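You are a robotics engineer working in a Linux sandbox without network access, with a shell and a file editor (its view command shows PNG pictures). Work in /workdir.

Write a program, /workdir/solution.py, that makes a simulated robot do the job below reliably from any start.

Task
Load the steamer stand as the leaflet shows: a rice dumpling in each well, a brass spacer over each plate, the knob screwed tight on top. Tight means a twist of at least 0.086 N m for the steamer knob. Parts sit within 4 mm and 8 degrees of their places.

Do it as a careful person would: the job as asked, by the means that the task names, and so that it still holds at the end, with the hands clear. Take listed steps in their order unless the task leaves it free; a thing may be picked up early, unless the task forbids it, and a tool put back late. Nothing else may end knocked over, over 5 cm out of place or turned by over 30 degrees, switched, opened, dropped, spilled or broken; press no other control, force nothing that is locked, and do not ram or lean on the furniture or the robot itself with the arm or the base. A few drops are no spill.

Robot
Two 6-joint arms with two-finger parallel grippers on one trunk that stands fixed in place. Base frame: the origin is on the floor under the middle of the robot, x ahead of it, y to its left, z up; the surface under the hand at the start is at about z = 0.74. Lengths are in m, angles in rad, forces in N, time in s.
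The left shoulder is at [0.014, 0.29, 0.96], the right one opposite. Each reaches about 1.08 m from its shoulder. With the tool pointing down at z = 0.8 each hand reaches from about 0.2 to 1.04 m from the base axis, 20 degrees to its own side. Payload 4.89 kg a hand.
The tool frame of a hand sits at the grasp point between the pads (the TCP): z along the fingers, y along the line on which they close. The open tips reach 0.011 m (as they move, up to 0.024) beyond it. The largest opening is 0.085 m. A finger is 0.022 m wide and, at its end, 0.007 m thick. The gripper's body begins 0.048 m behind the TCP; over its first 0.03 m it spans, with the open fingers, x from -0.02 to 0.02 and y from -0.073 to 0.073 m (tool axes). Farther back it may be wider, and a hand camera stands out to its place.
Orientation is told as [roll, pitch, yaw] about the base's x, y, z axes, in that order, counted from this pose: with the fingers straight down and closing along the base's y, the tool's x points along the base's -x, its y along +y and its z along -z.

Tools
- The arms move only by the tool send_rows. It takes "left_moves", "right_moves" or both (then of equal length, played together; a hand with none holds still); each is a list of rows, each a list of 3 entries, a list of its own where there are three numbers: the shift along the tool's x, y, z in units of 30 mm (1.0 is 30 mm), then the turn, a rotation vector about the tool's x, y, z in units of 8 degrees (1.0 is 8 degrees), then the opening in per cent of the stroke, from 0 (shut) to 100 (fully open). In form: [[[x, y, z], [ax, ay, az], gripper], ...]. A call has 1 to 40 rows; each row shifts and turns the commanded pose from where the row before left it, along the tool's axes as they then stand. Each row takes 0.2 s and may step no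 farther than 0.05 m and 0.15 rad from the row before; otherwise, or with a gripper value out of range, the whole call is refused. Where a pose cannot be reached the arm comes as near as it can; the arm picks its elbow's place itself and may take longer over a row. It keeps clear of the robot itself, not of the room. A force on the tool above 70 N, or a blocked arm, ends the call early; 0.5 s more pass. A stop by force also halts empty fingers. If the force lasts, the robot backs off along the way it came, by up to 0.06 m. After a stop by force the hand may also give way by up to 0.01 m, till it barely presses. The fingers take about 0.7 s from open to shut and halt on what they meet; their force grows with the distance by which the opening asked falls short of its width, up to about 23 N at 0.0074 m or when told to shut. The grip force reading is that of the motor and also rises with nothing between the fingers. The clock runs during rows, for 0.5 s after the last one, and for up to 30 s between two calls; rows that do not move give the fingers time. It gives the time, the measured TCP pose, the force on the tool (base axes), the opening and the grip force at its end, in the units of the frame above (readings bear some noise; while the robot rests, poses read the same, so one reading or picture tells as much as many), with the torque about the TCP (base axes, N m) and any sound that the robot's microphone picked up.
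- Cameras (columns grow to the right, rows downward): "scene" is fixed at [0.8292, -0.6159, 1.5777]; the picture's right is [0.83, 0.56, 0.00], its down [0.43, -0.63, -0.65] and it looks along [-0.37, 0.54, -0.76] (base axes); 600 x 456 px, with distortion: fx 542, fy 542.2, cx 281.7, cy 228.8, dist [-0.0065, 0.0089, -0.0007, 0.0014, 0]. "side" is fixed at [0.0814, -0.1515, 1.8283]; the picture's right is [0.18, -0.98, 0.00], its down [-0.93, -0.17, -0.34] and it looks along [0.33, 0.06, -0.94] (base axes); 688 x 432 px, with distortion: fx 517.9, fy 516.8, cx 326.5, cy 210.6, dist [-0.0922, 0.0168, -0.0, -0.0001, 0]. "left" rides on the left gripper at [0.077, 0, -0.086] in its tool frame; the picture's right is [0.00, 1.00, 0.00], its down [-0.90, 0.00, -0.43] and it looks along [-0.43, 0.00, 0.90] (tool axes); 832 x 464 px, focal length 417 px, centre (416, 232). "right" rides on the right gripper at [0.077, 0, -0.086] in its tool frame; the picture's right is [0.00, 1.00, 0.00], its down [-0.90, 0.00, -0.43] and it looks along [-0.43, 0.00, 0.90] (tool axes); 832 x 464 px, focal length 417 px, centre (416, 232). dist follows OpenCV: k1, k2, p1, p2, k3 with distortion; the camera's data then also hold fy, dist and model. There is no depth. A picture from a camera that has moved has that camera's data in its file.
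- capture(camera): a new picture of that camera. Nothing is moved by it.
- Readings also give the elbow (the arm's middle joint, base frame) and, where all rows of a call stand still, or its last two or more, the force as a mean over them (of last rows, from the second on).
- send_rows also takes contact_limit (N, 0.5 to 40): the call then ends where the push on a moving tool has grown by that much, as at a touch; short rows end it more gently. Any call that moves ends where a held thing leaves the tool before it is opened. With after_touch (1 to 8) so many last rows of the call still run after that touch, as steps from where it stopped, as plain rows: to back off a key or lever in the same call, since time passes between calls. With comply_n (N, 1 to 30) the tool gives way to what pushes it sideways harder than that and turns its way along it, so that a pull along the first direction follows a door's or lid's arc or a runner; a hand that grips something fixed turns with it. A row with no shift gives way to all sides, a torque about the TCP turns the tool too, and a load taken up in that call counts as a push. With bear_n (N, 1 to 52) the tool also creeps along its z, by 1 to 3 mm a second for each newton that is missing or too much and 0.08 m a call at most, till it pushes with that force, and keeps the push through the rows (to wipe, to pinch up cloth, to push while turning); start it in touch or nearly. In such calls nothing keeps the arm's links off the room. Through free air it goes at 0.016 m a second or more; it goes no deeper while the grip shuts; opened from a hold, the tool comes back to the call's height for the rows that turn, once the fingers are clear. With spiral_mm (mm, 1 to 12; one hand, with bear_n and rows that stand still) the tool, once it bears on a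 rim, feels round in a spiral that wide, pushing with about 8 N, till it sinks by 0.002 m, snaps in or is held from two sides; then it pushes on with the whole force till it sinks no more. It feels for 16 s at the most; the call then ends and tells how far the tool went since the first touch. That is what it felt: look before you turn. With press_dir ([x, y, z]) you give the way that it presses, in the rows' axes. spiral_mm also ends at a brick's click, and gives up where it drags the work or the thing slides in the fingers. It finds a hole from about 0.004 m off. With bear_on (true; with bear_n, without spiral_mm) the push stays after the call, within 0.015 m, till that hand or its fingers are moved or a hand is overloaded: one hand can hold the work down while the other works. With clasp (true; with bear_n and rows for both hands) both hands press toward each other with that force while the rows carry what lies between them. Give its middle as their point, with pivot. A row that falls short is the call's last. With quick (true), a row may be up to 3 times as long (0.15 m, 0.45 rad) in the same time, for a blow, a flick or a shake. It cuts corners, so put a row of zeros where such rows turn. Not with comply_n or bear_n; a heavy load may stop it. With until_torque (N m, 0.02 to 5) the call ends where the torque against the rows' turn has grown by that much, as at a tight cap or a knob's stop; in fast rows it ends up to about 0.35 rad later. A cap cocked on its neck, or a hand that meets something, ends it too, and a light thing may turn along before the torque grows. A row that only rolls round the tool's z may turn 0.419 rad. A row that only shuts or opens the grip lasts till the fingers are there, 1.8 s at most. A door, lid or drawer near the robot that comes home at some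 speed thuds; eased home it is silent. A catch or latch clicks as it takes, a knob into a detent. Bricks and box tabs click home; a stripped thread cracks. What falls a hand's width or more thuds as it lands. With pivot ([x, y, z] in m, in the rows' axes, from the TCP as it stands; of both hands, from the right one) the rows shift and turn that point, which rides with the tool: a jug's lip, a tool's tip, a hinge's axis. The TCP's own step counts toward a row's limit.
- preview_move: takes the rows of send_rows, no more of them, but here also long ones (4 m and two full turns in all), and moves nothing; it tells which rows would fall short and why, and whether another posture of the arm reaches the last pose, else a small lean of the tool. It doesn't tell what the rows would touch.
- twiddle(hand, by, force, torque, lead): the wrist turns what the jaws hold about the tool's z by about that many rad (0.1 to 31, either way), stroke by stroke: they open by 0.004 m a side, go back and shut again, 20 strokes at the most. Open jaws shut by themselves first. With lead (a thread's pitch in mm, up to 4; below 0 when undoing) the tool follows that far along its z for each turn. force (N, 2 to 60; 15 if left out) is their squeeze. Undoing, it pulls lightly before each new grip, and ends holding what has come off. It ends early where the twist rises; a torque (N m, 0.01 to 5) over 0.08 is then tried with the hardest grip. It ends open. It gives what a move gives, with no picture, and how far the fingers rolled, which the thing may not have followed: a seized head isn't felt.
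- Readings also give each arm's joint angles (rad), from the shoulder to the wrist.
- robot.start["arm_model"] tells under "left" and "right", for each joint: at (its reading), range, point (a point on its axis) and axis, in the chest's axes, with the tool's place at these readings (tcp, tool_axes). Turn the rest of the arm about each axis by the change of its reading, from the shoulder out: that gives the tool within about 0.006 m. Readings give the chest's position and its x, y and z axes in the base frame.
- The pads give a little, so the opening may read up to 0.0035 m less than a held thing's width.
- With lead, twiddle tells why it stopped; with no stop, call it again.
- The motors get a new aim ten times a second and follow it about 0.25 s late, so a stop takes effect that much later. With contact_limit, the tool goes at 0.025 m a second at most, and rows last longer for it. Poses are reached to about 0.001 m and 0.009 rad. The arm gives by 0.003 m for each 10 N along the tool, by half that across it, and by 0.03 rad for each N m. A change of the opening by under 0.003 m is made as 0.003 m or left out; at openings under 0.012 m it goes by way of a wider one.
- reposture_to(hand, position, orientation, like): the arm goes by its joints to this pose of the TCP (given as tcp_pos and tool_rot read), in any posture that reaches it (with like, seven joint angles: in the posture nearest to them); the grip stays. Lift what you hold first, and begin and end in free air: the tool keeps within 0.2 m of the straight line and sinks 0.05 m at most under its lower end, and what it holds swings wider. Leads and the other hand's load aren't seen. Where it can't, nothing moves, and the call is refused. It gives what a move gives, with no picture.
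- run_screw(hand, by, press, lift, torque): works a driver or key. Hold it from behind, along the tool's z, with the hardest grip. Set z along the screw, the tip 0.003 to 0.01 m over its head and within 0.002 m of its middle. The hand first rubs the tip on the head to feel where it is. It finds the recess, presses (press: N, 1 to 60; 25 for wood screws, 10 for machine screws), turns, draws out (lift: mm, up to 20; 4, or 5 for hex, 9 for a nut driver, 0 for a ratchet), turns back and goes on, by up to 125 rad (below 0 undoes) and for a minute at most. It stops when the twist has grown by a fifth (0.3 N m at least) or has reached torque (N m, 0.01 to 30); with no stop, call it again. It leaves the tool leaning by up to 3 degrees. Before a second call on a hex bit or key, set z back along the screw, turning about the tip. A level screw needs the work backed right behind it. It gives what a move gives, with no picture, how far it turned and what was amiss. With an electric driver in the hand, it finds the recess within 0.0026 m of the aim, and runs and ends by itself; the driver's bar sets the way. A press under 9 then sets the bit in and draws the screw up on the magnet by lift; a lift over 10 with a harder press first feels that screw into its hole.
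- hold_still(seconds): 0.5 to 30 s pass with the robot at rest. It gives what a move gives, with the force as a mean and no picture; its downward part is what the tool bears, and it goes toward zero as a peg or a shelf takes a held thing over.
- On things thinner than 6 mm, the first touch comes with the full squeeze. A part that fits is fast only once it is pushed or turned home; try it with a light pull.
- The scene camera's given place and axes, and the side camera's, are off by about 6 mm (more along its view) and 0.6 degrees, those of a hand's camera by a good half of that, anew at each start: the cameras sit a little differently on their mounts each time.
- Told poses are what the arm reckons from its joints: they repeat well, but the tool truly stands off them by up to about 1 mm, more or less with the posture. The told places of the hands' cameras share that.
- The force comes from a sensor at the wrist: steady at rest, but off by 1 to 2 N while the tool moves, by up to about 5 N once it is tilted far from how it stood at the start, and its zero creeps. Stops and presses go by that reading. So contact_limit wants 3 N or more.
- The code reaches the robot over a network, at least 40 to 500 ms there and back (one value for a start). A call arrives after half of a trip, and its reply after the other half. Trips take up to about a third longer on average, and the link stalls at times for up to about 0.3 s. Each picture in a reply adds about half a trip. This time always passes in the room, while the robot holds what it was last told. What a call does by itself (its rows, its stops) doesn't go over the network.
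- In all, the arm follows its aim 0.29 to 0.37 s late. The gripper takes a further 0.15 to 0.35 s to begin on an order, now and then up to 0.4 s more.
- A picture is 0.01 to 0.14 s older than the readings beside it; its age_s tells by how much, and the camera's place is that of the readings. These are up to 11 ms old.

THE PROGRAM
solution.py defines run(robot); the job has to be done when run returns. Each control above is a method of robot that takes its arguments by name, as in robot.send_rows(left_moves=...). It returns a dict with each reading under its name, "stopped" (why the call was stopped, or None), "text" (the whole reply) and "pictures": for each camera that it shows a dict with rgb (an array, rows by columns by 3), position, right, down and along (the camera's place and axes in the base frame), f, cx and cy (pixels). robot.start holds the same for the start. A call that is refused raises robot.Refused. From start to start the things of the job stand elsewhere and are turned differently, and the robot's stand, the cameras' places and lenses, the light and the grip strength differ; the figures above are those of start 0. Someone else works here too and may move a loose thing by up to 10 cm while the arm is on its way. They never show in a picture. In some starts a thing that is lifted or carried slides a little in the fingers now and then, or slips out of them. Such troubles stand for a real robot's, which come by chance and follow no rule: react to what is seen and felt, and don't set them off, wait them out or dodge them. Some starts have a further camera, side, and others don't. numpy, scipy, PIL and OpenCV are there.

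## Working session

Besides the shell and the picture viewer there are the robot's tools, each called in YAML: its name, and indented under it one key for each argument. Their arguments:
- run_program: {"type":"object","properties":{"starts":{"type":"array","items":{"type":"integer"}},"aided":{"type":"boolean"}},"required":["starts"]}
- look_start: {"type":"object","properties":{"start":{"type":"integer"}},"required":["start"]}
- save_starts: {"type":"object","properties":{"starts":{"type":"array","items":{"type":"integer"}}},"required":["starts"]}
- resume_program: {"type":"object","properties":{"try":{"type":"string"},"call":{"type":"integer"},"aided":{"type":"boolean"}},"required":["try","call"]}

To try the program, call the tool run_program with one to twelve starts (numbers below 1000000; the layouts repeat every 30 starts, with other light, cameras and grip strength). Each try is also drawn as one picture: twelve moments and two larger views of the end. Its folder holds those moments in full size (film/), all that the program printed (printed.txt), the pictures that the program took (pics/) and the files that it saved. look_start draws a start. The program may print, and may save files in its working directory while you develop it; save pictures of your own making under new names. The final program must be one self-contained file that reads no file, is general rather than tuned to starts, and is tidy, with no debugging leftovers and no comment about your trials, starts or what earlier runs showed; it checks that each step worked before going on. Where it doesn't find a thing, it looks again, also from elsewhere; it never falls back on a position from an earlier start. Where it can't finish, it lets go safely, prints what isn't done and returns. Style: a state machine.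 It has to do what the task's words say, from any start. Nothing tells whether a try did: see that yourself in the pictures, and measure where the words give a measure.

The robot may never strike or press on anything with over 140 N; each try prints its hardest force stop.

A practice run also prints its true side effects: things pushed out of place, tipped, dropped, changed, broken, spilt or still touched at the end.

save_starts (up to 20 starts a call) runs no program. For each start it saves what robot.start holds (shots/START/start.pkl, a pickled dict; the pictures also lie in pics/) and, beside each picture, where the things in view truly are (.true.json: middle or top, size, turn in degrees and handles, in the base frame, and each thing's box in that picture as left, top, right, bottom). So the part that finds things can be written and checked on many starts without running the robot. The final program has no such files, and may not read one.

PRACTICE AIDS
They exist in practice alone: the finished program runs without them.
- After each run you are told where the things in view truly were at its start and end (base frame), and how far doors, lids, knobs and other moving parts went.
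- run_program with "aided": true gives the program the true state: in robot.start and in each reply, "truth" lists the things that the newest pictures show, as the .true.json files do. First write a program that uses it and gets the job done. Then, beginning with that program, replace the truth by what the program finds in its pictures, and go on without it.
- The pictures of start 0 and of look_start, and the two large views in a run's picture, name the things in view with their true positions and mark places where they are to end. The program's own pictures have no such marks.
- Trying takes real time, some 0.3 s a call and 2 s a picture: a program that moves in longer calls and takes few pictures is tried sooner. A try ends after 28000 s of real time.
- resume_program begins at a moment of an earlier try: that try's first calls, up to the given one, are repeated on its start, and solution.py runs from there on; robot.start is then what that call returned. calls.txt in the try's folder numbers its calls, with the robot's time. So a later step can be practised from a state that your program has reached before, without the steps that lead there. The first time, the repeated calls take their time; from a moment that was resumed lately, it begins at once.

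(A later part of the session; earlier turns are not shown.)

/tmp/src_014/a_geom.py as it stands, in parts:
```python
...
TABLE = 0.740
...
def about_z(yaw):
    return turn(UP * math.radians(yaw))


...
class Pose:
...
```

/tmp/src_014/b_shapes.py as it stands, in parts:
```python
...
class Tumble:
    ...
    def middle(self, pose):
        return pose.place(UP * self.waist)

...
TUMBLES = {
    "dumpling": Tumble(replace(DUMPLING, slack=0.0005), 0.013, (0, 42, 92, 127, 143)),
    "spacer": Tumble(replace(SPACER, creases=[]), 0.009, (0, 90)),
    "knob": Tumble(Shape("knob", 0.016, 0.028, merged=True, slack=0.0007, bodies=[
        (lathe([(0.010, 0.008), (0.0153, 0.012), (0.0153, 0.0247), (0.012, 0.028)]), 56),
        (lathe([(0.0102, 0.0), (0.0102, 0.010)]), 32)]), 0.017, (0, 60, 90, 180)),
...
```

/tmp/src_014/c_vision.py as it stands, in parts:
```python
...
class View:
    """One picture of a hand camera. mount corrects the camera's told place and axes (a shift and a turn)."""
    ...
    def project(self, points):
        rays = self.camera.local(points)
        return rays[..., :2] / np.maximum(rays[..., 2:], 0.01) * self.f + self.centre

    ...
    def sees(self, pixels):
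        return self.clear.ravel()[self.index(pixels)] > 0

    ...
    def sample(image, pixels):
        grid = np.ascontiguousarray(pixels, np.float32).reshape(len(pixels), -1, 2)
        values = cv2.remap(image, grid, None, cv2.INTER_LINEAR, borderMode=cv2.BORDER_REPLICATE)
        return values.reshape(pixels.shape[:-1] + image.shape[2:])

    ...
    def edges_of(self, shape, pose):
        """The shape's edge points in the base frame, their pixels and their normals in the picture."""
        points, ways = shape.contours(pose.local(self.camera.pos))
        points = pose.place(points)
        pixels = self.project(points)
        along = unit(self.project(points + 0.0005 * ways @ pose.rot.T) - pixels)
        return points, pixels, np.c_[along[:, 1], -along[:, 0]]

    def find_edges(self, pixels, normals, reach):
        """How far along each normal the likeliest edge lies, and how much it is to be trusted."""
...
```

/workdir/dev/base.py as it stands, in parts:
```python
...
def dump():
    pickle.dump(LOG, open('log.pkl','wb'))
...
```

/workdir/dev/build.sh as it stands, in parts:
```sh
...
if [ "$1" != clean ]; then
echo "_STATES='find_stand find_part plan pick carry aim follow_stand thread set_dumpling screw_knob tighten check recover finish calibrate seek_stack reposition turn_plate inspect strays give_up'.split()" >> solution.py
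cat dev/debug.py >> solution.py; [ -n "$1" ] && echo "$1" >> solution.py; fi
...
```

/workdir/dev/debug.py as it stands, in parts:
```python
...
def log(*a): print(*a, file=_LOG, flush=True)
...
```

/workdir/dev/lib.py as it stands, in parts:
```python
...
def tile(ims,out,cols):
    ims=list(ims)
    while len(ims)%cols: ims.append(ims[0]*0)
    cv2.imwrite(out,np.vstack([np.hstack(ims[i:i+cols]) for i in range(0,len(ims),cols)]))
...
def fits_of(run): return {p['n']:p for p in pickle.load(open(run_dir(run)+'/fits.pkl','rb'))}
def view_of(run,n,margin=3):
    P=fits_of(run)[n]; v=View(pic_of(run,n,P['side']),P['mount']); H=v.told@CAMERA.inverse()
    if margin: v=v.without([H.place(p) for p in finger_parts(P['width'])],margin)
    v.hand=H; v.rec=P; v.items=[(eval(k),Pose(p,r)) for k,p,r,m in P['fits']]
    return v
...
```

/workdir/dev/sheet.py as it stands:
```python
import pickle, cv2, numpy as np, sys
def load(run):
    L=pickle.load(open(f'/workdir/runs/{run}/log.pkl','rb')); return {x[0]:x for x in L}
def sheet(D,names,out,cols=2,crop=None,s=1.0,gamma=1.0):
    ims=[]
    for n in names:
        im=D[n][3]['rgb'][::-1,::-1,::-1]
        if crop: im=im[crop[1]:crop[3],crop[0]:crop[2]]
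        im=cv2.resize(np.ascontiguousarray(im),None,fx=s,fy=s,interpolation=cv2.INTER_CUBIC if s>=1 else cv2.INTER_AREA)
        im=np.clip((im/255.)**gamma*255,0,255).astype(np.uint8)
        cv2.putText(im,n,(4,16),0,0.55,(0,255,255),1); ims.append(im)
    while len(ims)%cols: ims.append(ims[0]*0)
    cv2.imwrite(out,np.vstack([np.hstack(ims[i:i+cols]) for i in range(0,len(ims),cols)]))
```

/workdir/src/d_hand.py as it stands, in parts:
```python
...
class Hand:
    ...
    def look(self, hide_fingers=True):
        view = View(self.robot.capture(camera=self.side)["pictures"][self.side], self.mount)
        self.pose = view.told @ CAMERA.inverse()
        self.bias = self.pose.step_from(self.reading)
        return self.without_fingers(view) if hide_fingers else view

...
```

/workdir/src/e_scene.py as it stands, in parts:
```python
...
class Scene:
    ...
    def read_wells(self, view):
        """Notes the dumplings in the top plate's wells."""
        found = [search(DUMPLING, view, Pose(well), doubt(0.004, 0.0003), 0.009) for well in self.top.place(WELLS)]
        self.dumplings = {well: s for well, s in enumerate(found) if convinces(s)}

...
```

View /workdir/view/a.png

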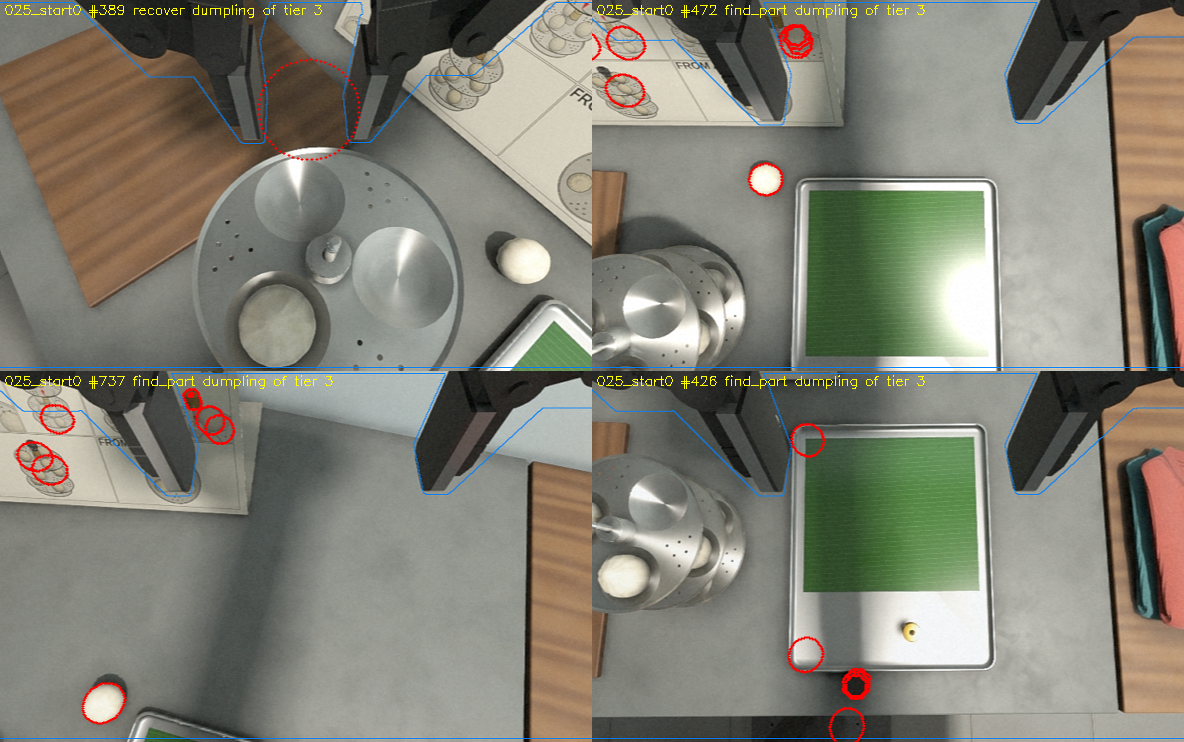

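```bash
cd /workdir; grep -il "thud\|sound" runs/*/log.txt runs/*/printed.txt | head; grep -ih "thud\|sound" runs/025*/log.txt runs/014*/log.txt | cut -c1-250 | head -5; sed -n '374,376p' runs/025_start0/calls.txt | cut -c1-300; n=$(grep -n "off the middle" runs/025_start29/printed.txt | head -1); grep -n "Trouble\|^reposition\|attitude\|wells" runs/025_start29/log.txt | cut -c1-150 | head -14; n=$(grep -n "fingers do not hold" runs/025_start29/log.txt | head -1 | cut -d: -f1); sed -n "$((n-42)),$((n))p" runs/025_start29/log.txt | cut -c1-150 | awk '{ if ($2=="still") printf "%s ", $3; else print }'
```

```text
runs/013_start5/log.txt
runs/014_start23/log.txt
    #104 t=156.0 r [530.4 -35.  954.9] w=47.3 g=0.0 Fz=0.2 {'heard': 'thud'}
374 532.2 s send_rows
375 539.0 s send_rows
376 540.1 s hold_still
136:      wells {1: array([-0.3, -2.9,  0.2])} last 1 26
181:      wells {1: array([-1. , -2.5, -0.1]), 2: array([-0.3, -1.7,  0. ])} last 2 116
194:  !! Trouble the part is not where it was
242:      wells {0: array([-0.3,  1.2,  0.1]), 1: array([-0.3, -3.2,  0.3]), 2: array([ 0.1, -1.9,  0.1])} last 0 -84
268:  !! Trouble the fingers do not hold the part
295:      attitude m=0.85 lean=3 az=129 at [464.3 -64.9 769.6] err=[0.1 0.3 2.1] tilt=3
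296:reposition [dumpling of tier 1] t=295.0 call=200 cpu=30
363:      wells {0: array([ 0. ,  0.4, -0. ]), 1: array([-1. , -1. ,  0.2]), 2: array([ 0.4, -0.4, -0. ])} last 1 28
406:      wells {0: array([ 0.3,  3.3, -0.4]), 1: array([-0.7,  1.8,  0.1]), 2: array([ 0.8,  2.5, -0.6])} last None 47
491:      wells {2: array([ 0.7,  0.1, -0. ])} last 2 28
539:      wells {1: array([-0.4, -1.8,  0.2]), 2: array([ 0.6,  0.1, -0.1])} last 1 58
591:      wells {0: array([0.7, 0.7, 0.3]), 1: array([-0.3, -2.2,  0.2]), 2: array([ 0.7, -0.1,  0. ])} last 0 -22
633:      wells {0: array([1.3, 1.1, 0.4]), 1: array([ 0.2, -1.9, -0.4]), 2: array([1.3, 0.1, 0.1])} last None 48
720:      wells {0: array([-0.7, -0.7,  0.4])} last 0 28
    #148 t=222.0 r [513.5  -4.3 825. ] w=35.7 g=1.1 Fz=-0.7 
    #149 look right yaw=-83
      fit plate m=0.85 sh=0.54 sp=9 p=[504.2 -50.  753. ] lean=0.8 err=[-0.9  1.2  1. ] tilt=0 dyaw=0.8 OK
      top [504.2 -50.  752.8] yaw=76.8 err=[-0.9  1.1  0.8] tilt=0 dyaw=0.8
    #150 t=223.9 r [513.5  -4.6 802.1] w=35.7 g=0.6 Fz=-0.9 
    #151 t=226.2 r [513.5  -4.3 789.2] w=35.7 g=0.8 Fz=-0.7 contact_limit=3 
    #152 t=227.7 r [513.5  -4.3 789.3] w=44.5 g=0.1 Fz=-0.8 
    #153 t=229.2 r [513.6  -4.4 829.9] w=44.5 g=0.1 Fz=-0.9 
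check [dumpling of tier 1] t=229.2 call=153 cpu=18
    #155 t=232.3 r [506.3 -54.6 970.7] w=85.1 g=0.1 Fz=1.4 
    #156 look right yaw=-56
      fit plate m=0.87 sh=1.00 sp=18 p=[504.9 -50.1 752.6] lean=0.6 err=[-0.3  0.9  0.6] tilt=0 dyaw=0.5 OK
      top [504.8 -50.2 752.3] yaw=76.5 err=[-0.3  0.8  0.3] tilt=0 dyaw=0.5
      fit dumpling m=1.00 sh=1.00 sp=0 p=[514.5  -7.6 755.1] lean=0.0 err=[0.5 0.4 0.6] tilt=2 OK
      fit dumpling m=1.00 sh=1.00 sp=0 p=[463.8 -65.4 754.7] lean=0.0 err=[ 0.8 -0.4  0.2] tilt=4 OK
      fit dumpling m=0.91 sh=1.00 sp=0 p=[535.7 -81.4 755.2] lean=0.0 err=[0.7 0.6 0.7] tilt=2 OK
      wells {0: array([-0.3,  1.2,  0.1]), 1: array([-0.3, -3.2,  0.3]), 2: array([ 0.1, -1.9,  0.1])} last 0 -84
plan [dumpling of tier 1] t=232.3 call=156 cpu=18
      grasp p=[459.9 -67.7 790. ] yaw=30 twist=4 well=1 seat_yaw=26 gap=8.5
pick [dumpling of tier 1] t=232.3 call=158 cpu=18
    #159 t=237.4 r [459.2 -68.9 835.1] w=47.1 g=0.1 Fz=-0.1 
    #160 look right yaw=30
      fit dumpling m=0.91 sh=1.00 sp=0 p=[465.1 -64.  754.8] lean=0.0 err=[2.1 1.1 0.3] tilt=4 OK
    #161 t=238.8 r [461.  -67.1 817.7] w=47.1 g=0.1 Fz=-0.4 
    #162 t=241.0 r [461.4 -67.7 790.1] w=47.1 g=0.1 Fz=0.2 contact_limit=3.5 
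    #163 t=242.4 r [461.3 -67.8 790.2] w=35.7 g=0.5 Fz=0.3 
g=0.0 g=0.6 g=0.8 g=0.7 g=0.4 carry [dumpling of tier 1] t=248.6 call=168 cpu=19
    #169 t=250.9 r [460.9 -65.2 959.7] w=35.3 g=0.0 Fz=-0.6 
aim [dumpling of tier 1] t=250.9 call=169 cpu=19
g=0.1 g=0.1 g=0.1 g=0.0 g=0.1 g=0.0     #176 look right yaw=26
      fit dumpling m=0.40 sh=0.67 sp=0 p=[473.8 -66.9 935.1] lean=2.0 err=[  9.3  -1.6 180.6] tilt=3 no
  !! Trouble the fingers do not hold the part
```

```bash
cd /workdir; cat > /tmp/t6.py <<'E'
exec(open('/workdir/dev/lib.py').read())
import re
for run in sorted(glob.glob('/workdir/runs/025*')):
    L=open(run+'/log.txt').read(); o=''
    for m in re.finditer(r'check \[dumpling of tier (\d)\].*?wells (\{.*?\}) last (\d) (-?\d+)',L,re.S):
        W={int(k):np.array([float(x) for x in v.split(',')]) for k,v in re.findall(r'(\d): array\(\[(.*?)\]',m[2])}
        if int(m[3]) in W:
            d=about_z(-float(m[4]))@W[int(m[3])]; o+=f' t{m[1]}({d[0]:.1f},{d[1]:.1f})'
    print(run[-8:],o)
E
python3 /tmp/t6.py
cat > /tmp/t7.py <<'E'
exec(open('/workdir/dev/lib.py').read())
R=[]
for run in sorted(os.path.basename(r) for r in glob.glob('/workdir/runs/014*')+glob.glob('/workdir/runs/025*')):
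    F=fits_of(run)
    for n,P in F.items():
        if P['side']!='right' or not P['state'].startswith(('find_part','strays')): continue
        fs=[f for f in P['fits'] if f[0]=='DUMPLING' or 'dumpling' in f[0]]
        if not fs: continue
        v=view_of(run,n); white=np.percentile(v.grey,90)
        for k,p,r,m in fs:
            if m<0.52: continue
            sh=eval(k); pose=Pose(p,r); pts,px,nr=v.edges_of(sh,pose); c=px.mean(0)
            ring=lambda f: v.sample(v.grey,(c+f*(px-c))[None])[0]
            inner=np.concatenate([ring(f) for f in (0.15,0.3,0.45,0.6,0.75)])
            col=np.median(v.sample(v.smooth,(c+0.5*(px-c))[None])[0],0)
            g=np.concatenate([np.hypot(*[np.linalg.norm(v.sample(s,(c+f*(px-c))[None])[0],axis=1) for s in v.slopes]) for f in (0.15,0.3,0.45,0.6,0.72)])
            miss,trust=v.find_edges(px,nr,3); strong=np.mean((abs(miss)<1.5)&(trust>0.99))
            rad=np.linalg.norm(px-c,axis=1).mean()
            R.append(dict(run=run,n=n,p=TUMBLES['dumpling'].middle(pose),m=m,bright=np.median(inner)/white,rough=np.percentile(g,90)*rad/(np.median(inner)+25),strong=strong,col=col/col.max(),im=cv2.resize(cv2.getRectSubPix(v.rgb,(int(rad*3.2),)*2,tuple(c.tolist())),(64,64))))
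pickle.dump(R,open('/tmp/R.pkl','wb')); print(len(R))
E
python3 /tmp/t7.py
```

```text
5_start0  t1(-0.5,0.1) t1(-0.6,0.3) t1(0.4,0.7) t2(0.4,-0.7) t2(0.1,-0.6) t2(-0.3,0.3) t3(0.1,0.2) t3(-0.1,0.0)
_start13  t1(-0.2,-0.0) t1(-1.6,0.6)
5_start2 
_start23  t1(-0.2,-2.8) t1(-1.6,0.1) t1(-0.5,-2.5) t1(-1.8,-1.2) t2(-0.4,-0.0) t2(-0.8,-0.1) t2(-0.2,-0.2) t3(-0.3,-2.0) t3(-0.5,-0.2) t3(0.6,-0.1)
_start29  t1(-1.5,-2.5) t1(-1.4,1.0) t1(-1.2,-0.2) t1(-1.4,-0.4) t2(0.7,-0.2) t2(-1.7,-0.6) t2(0.4,0.9) t3(-0.9,-0.3) t3(0.2,-0.3) t3(-0.6,-2.3)
5_start5  t1(-1.1,0.1) t1(-0.7,-0.3) t1(-0.9,-0.5) t2(0.5,-0.6) t2(-0.4,-1.3) t2(-0.0,-0.2) t3(-0.1,-0.7) t3(0.4,-0.4) t3(0.1,0.0)
808
```

```bash
cd /workdir; cat > /tmp/t8.py <<'E'
import pickle,numpy as np,cv2
R=pickle.load(open('/tmp/R.pkl','rb'))
seen=set(); S=[]
for r in R:
    k=(r['run'],round(r['p'][0]*50),round(r['p'][1]*50),round(r['m']*6))
    if k not in seen and r['m']<0.86: seen.add(k); S.append(r)
S.sort(key=lambda r:r['rough']); print(len(S))
hi=[r for r in R if r['m']>=0.86]
for k in ('rough','bright','strong'): print(k,np.percentile([r[k] for r in hi],[0,1,5,50,95,99,100]).round(2))
print(np.percentile([r['col'] for r in hi],[0,1,50,99,100],axis=0).round(2))
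ims=[]
for r in S[:234]:
    im=np.zeros((88,68,3),np.uint8); im[:64,2:66]=r['im'][:,:,::-1]
    cv2.putText(im,f"{r['m']*100:.0f} r{r['rough']*100:.0f}",(0,74),0,0.36,(0,255,255),1); cv2.putText(im,f"b{r['bright']*100:.0f} s{r['strong']*100:.0f}",(0,85),0,0.36,(0,255,0),1); ims.append(im)
while len(ims)%18: ims.append(ims[0]*0)
cv2.imwrite('/workdir/view/a.png',np.vstack([np.hstack(ims[i:i+18]) for i in range(0,len(ims),18)]))
E
python3 /tmp/t8.py
```

```text
182
rough [0.15 0.21 0.35 0.52 0.75 0.87 1.05]
bright [0.56 0.72 0.85 1.23 1.44 1.49 1.71]
strong [0.67 0.81 0.89 1.   1.   1.   1.  ]
[[0.94 0.96 0.84]
 [0.95 0.97 0.85]
 [1.   1.   0.95]
 [1.   1.   1.  ]
 [1.   1.   1.  ]]
```

View /workdir/view/a.png

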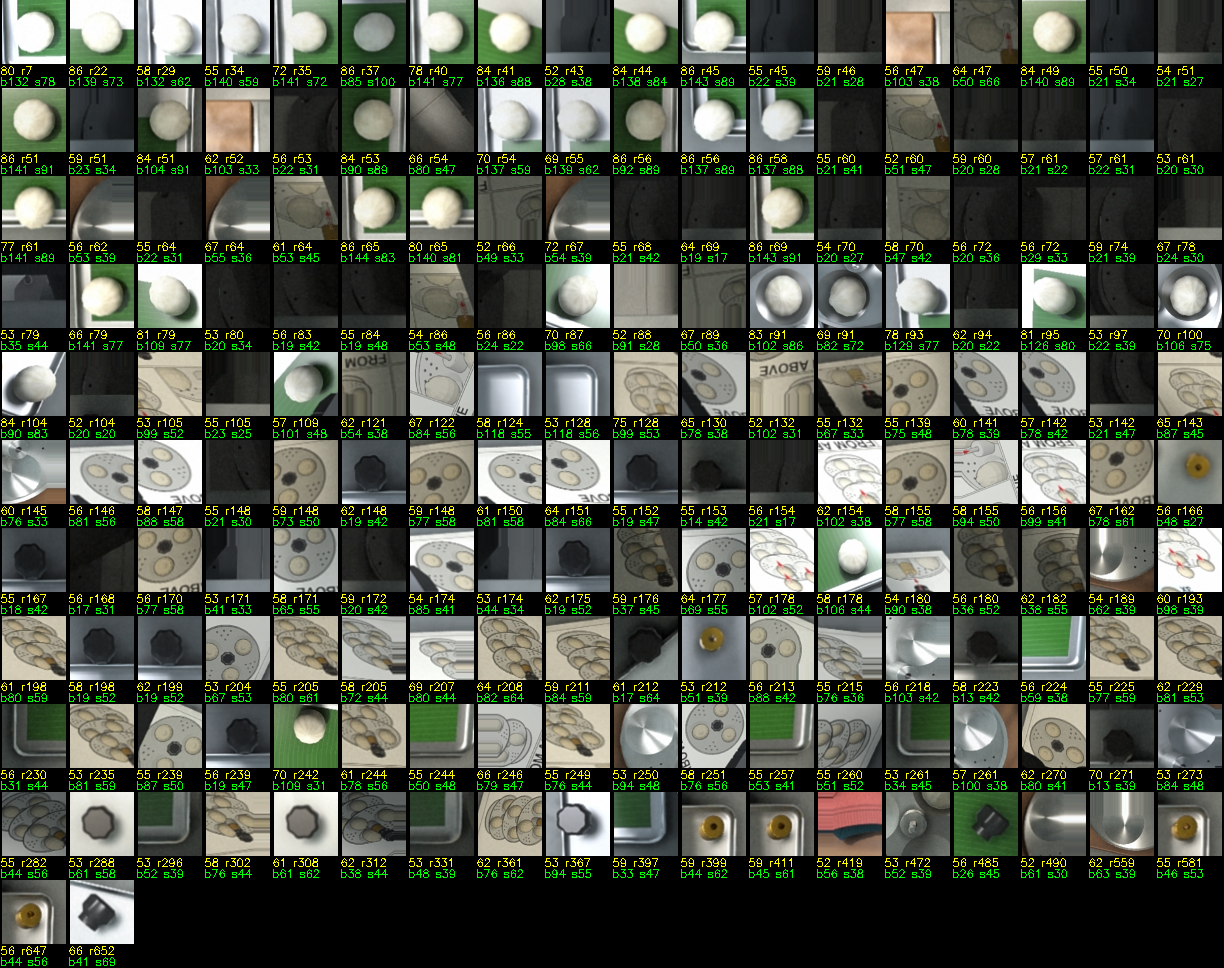

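```bash
cd /workdir; cat > /tmp/t9.py <<'E'
exec(open('/workdir/dev/lib.py').read())
ims=[]
for run in sorted(os.path.basename(r) for r in glob.glob('/workdir/runs/025*')):
    F=fits_of(run); ns=sorted(F)[:2]
    top=F[ns[1]]['fits'][0][1]
    for n in ns:
        v=view_of(run,n,16)
        X,Y=np.meshgrid(np.arange(0.36,-0.06,-0.002),np.arange(0.34,-0.34,-0.002),indexing='ij')
        P=np.dstack([X+top[0],Y+top[1],0*X+TABLE]); px=v.project(P)
        im=(v.sample(v.rgb,px)*(0.4+0.6*v.sees(px))[...,None])[:,:,::-1].astype(np.uint8).copy()
        cv2.line(im,(40,100),(300,100),(0,0,255),1); cv2.putText(im,f'{run} {n}',(2,200),0,0.4,(0,255,255),1); ims.append(im)
tile(ims,'/workdir/view/a.png',4)
E
python3 /tmp/t9.py
```

```text
Traceback (most recent call last):
  File "/tmp/t9.py", line 5, in <module>
    top=F[ns[1]]['fits'][0][1]
        ~~~~~~~~~~~~~~~~^^^
IndexError: list index out of range
```

View /workdir/view/a.png

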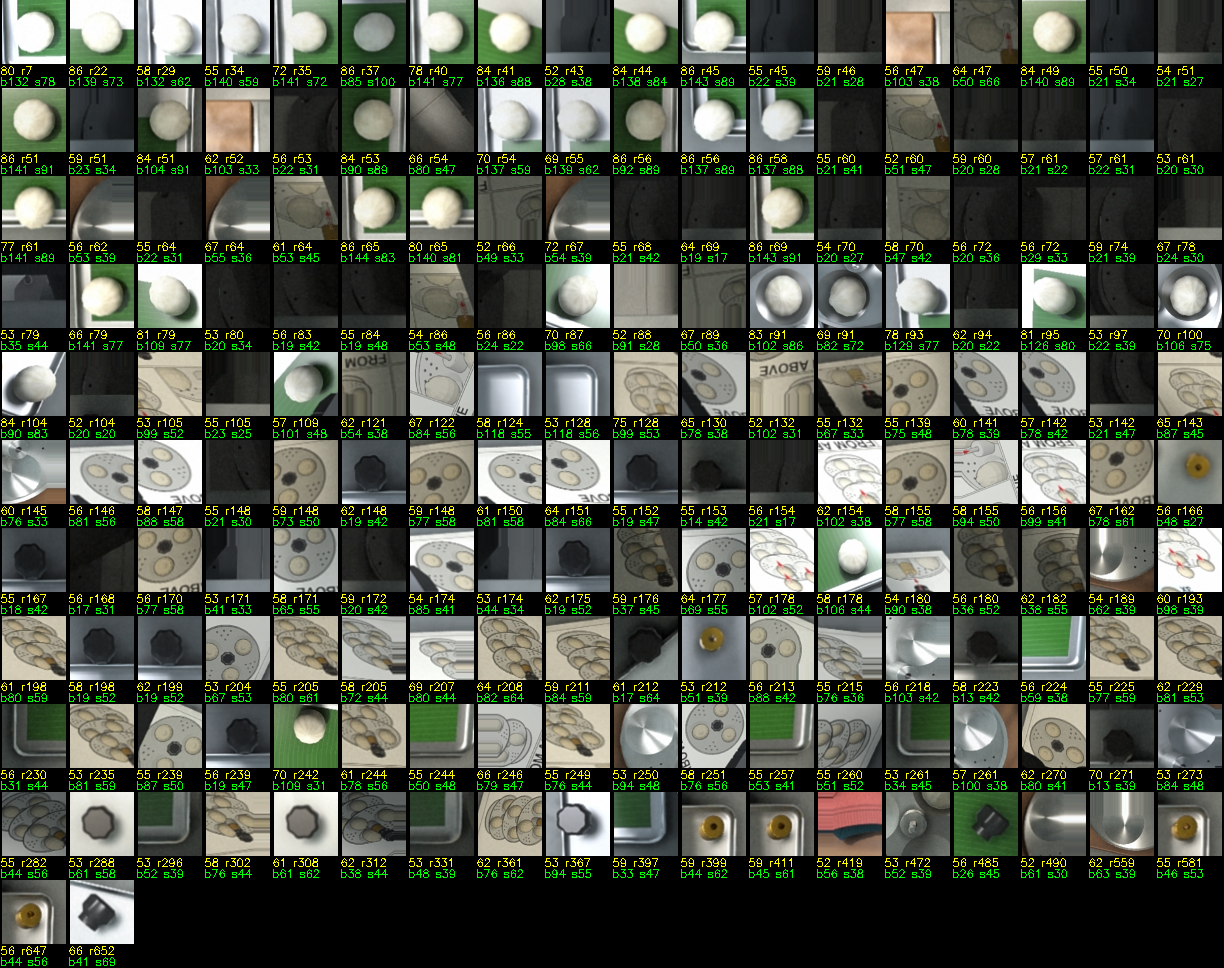

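```bash
cd /workdir; cat > /tmp/t9.py <<'E'
exec(open('/workdir/dev/lib.py').read())
ims=[]
for s in range(30):
    st=pickle.load(open(f'/workdir/shots/{s}/start.pkl','rb'))
    T=[t for f in glob.glob(f'/workdir/shots/{s}/pics/*.true.json') for t in json.load(open(f)) if 'stand' in t['name']]
    top=np.array(T[0]['centre'])
    p=st['pictures']; p=p.get('side',p['scene'])
    v=View(p,np.zeros(6))
    X,Y=np.meshgrid(np.arange(0.40,-0.08,-0.003),np.arange(0.33,-0.33,-0.003),indexing='ij')
    P=np.dstack([X+top[0],Y+top[1],0*X+TABLE]); px=v.project(P)
    im=(v.sample(v.rgb,px))[:,:,::-1].astype(np.uint8).copy()
    cv2.line(im,(23,80),(197,80),(0,0,255),1); cv2.putText(im,f'{s}',(2,150),0,0.4,(0,255,255),1); ims.append(im)
tile(ims,'/workdir/view/a.png',6)
E
python3 /tmp/t9.py
```

```text
Traceback (most recent call last):
  File "/tmp/t9.py", line 5, in <module>
    T=[t for f in glob.glob(f'/workdir/shots/{s}/pics/*.true.json') for t in json.load(open(f)) if 'stand' in t['name']]
                                                                                                              ~^^^^^^^^
TypeError: string indices must be integers, not 'str'
```

View /workdir/view/a.png

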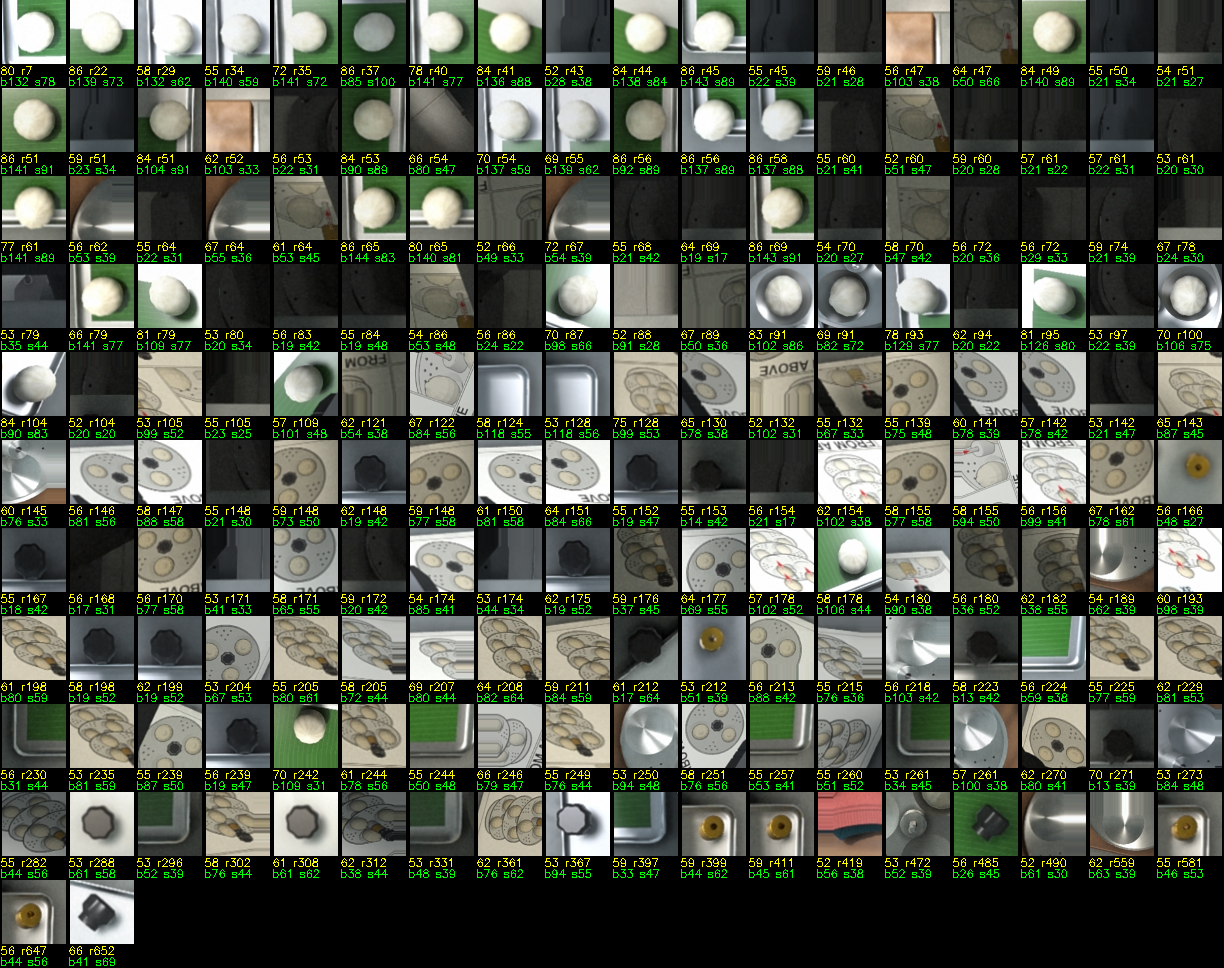

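```bash
cd /workdir; sed -i "s/for t in json.load(open(f)) if/for t in json.load(open(f))['things'] if/" /tmp/t9.py; python3 /tmp/t9.py && echo made; grep -n "stand" runs/025_start13/log.txt | head -8 | cut -c1-120; sed -n 1,14p runs/025_start13/log.txt | cut -c1-120
```

```text
made
1:find_stand [plate of tier 1] t=0 call=0 cpu=0
6:      detect stand 
9:      detect stand 
12:      detect stand 
15:      detect stand 0.84@0.797,0.033
18:      fit stand m=0.88 sh=1.00 sp=0 p=[796.   33.1 742.1] lean=0.5 err=[1.7 0.7 2.6] tilt=0 OK
62:      fit stand m=0.86 sh=0.35 sp=0 p=[794.9  32.4 741.2] lean=0.5 err=[ 0.3 -0.5  1.7] tilt=0 OK
67:      fit stand m=0.88 sh=0.34 sp=0 p=[795.   32.  741.2] lean=0.5 err=[ 0.3 -0.9  1.7] tilt=0 OK
find_stand [plate of tier 1] t=0 call=0 cpu=0
seek_stack [plate of tier 1] t=0 call=0 cpu=0
    #1 t=2.2 r [ 449.2 -559.8 1079.5] w=85.2 g=0.1 Fz=0.3 
    #3 t=3.8 l [ 522.7  150.4 1051. ] w=85.2 g=0.0 Fz=1.1 
    #4 look left yaw=-0
      detect stand 
    #6 t=6.8 l [ 603.4  220.6 1049.3] w=85.2 g=0.1 Fz=0.7 
    #7 look left yaw=-0
      detect stand 
    #9 t=10.3 l [ 382.9  220.7 1050.4] w=85.2 g=0.1 Fz=2.0 
    #10 look left yaw=-0
      detect stand 
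    #12 t=14.6 l [ 602.1  -19.2 1048.7] w=85.2 g=0.1 Fz=1.0 
    #13 look left yaw=-0
```

View /workdir/view/a.png

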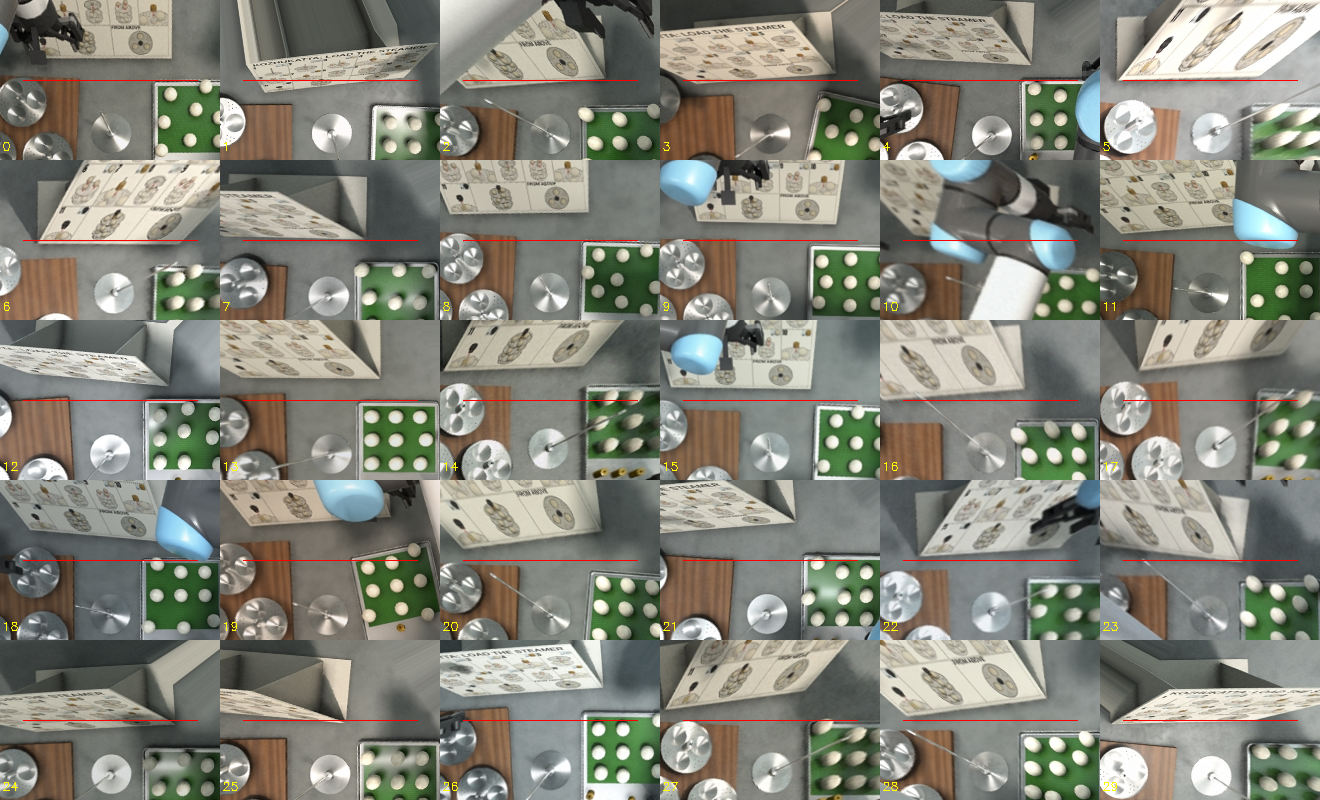

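```bash
cd /workdir; sed -n '/^find_part \[spacer of tier 3/,/^screw_knob/p' runs/025_start29/log.txt | grep -v "look right\|detect dump\|top \[\|fit plate\|preview" | cut -c1-135 | grep -v "^    #.*Fz=[-0-9.]* $" | head -70
```

```text
find_part [spacer of tier 3] t=820.2 call=525 cpu=80
      detect spacer 0.73@0.282,-0.285
      detect knob 0.89@0.343,-0.356
      fit spacer m=0.90 sh=1.00 sp=0 p=[ 282.5 -284.7  739.6] lean=0.1 err=[ 0.5  0.3 -0.4] tilt=0 OK
plan [spacer of tier 3] t=828.0 call=531 cpu=82
      grasp p=[ 286.4 -287.9  767.6] yaw=-220 twist=156 well=None seat_yaw=18 gap=-3.0
pick [spacer of tier 3] t=828.0 call=533 cpu=82
      fit spacer m=0.73 sh=1.00 sp=0 p=[ 282.  -283.3  739.5] lean=0.1 err=[-0.   1.7 -0.5] tilt=0 OK
    #537 t=837.0 r [ 286.7 -287.2  777. ] w=36.5 g=0.1 Fz=3.0 contact_limit=3.5 {'stopped': "stopped in row 6 (right hand): TOUCH; the 
    #538 t=838.3 r [ 286.5 -287.2  777. ] w=36.5 g=0.3 Fz=1.7 contact_limit=3.5 {'stopped': "stopped in row 3 (right hand): TOUCH; the 
  !! Trouble the fingers met something on the way down
recover [spacer of tier 3] t=838.3 call=538 cpu=82
find_part [spacer of tier 3] t=841.1 call=539 cpu=82
      detect spacer 0.80@0.282,-0.285
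      detect knob 0.94@0.343,-0.356
      fallen spacer 0.67@0.285,-0.285
inspect [spacer of tier 3] t=846.3 call=542 cpu=91
      attitude m=0.89 lean=0 az=-10 at [ 281.8 -284.4  749.4] err=[-0.2  0.6  0.4] tilt=0
plan [spacer of tier 3] t=866.2 call=552 cpu=92
      grasp p=[ 283.9 -280.2  771. ] yaw=-100 twist=-127 well=None seat_yaw=28 gap=-3.4
pick [spacer of tier 3] t=866.2 call=555 cpu=92
      fit spacer m=0.92 sh=1.00 sp=0 p=[ 281.2 -284.9  739.8] lean=0.1 err=[-0.8  0.1 -0.2] tilt=0 OK
    #559 t=875.6 r [ 282.2 -280.7  771. ] w=36.9 g=0.1 Fz=-1.6 contact_limit=3.5 
carry [spacer of tier 3] t=881.5 call=560 cpu=92
aim [spacer of tier 3] t=889.9 call=562 cpu=92
      fit spacer m=0.87 sh=1.00 sp=0 p=[499.9 -52.4 919.5] lean=3.5 err=[0.1 0.  0.5] tilt=3 OK
      held [17.1 -1.4 33.2] moved [-0.1 -1.4 -5.4] [-2.7  1.5 -0. ] err=[-1.6  0.3  1.6] tilt=3
      fit spacer m=0.87 sh=1.00 sp=0 p=[500.4 -55.1 918.4] lean=3.4 err=[0.4 0.5 0.4] tilt=3 OK
      held [17.  -1.5 33.7] moved [ 0.4  0.1 -0.3] [-0.2  0.2 -0. ] err=[-1.2 -0.3  1.4] tilt=3
thread [spacer of tier 3] t=892.5 call=565 cpu=92
    #568 t=897.0 r [498.6 -56.7 936.6] w=20.5 g=22.1 Fz=-2.0 contact_limit=4 {'stopped': "stopped in row 3 (right hand): TOUCH; the com
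    #569 t=921.9 r [500.2 -57.6 909.9] w=20.5 g=22.2 Fz=0.2 bear_n=4 spiral_mm=4 {'the right tool went since the first touch': [0.0024,
    #570 t=923.1 r [500.1 -57.7 909.7] w=20.5 g=22.1 Fz=-0.4 contact_limit=5 {'stopped': "stopped in row 2 (right hand): TOUCH; the com
check [spacer of tier 3] t=927.0 call=572 cpu=92
      fit spacer m=0.82 sh=1.00 sp=0 p=[508.1 -51.6 871.4] lean=0.1 err=[ 2.1  1.4 -0.6] tilt=0 OK
      wells {0: array([-6.5,  2.8, -0.3]), 1: array([-8.3, -5.5, -0. ]), 2: array([ 0.2, -1.3,  0.4])} last None 33
find_part [knob] t=927.0 call=573 cpu=92
      detect spacer 
      detect knob 
      fallen knob 0.95@0.389,-0.326
inspect [knob] t=930.4 call=576 cpu=103
      attitude m=0.78 lean=90 az=139 at [ 388.4 -324.3  759.6] 
reposition [knob] t=952.6 call=586 cpu=104
    #590 t=961.3 r [ 388.5 -325.1  777.5] w=46.0 g=0.0 Fz=-0.8 contact_limit=3.5 
    #593 t=969.4 r [ 559.8 -274.   777.5] w=28.9 g=22.2 Fz=3.2 contact_limit=3 {'stopped': "stopped in row 5 (right hand): TOUCH; the c
find_part [knob] t=972.6 call=595 cpu=104
      detect spacer 
      detect knob 
      fallen knob 0.91@0.537,-0.253 0.79@0.684,0.090
inspect [knob] t=975.9 call=598 cpu=115
      attitude m=0.82 lean=90 az=139 at [ 537.  -253.5  758.9] 
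reposition [knob] t=1000.8 call=610 cpu=116
    #614 t=1012.8 r [ 531.6 -249.4  773.2] w=46.0 g=0.0 Fz=-2.0 contact_limit=3.5 
    #617 t=1021.5 r [ 548.  -263.4  774.1] w=28.9 g=21.7 Fz=1.9 contact_limit=3 
find_part [knob] t=1024.5 call=619 cpu=116
      detect spacer 
      detect knob 0.95@0.541,-0.255
      fallen knob 0.78@0.542,-0.255
inspect [knob] t=1027.8 call=622 cpu=128
      attitude m=0.95 lean=1 az=164 at [ 541.6 -255.3  761.3] 
plan [knob] t=1053.1 call=634 cpu=129
      grasp p=[ 541.3 -255.   781. ] yaw=0 twist=-4 well=None seat_yaw=23 gap=30.0
pick [knob] t=1053.1 call=636 cpu=129
      fit knob m=0.72 sh=1.00 sp=0 p=[ 541.1 -255.6  744.5] lean=0.1  OK
    #640 t=1064.7 r [ 541.  -255.6  780.7] w=46.4 g=0.1 Fz=-0.1 contact_limit=3.5 
carry [knob] t=1066.3 call=641 cpu=129
aim [knob] t=1071.5 call=643 cpu=129
      fit knob m=0.67 sh=1.00 sp=0 p=[506.5 -52.5 925.8] lean=0.1  OK
      held [ 0.1 -0.6 35.6] moved [-0.  -0.7  0.9] [ 0.1  0.3 -0. ] 
screw_knob [knob] t=1071.5 call=644 cpu=129
```

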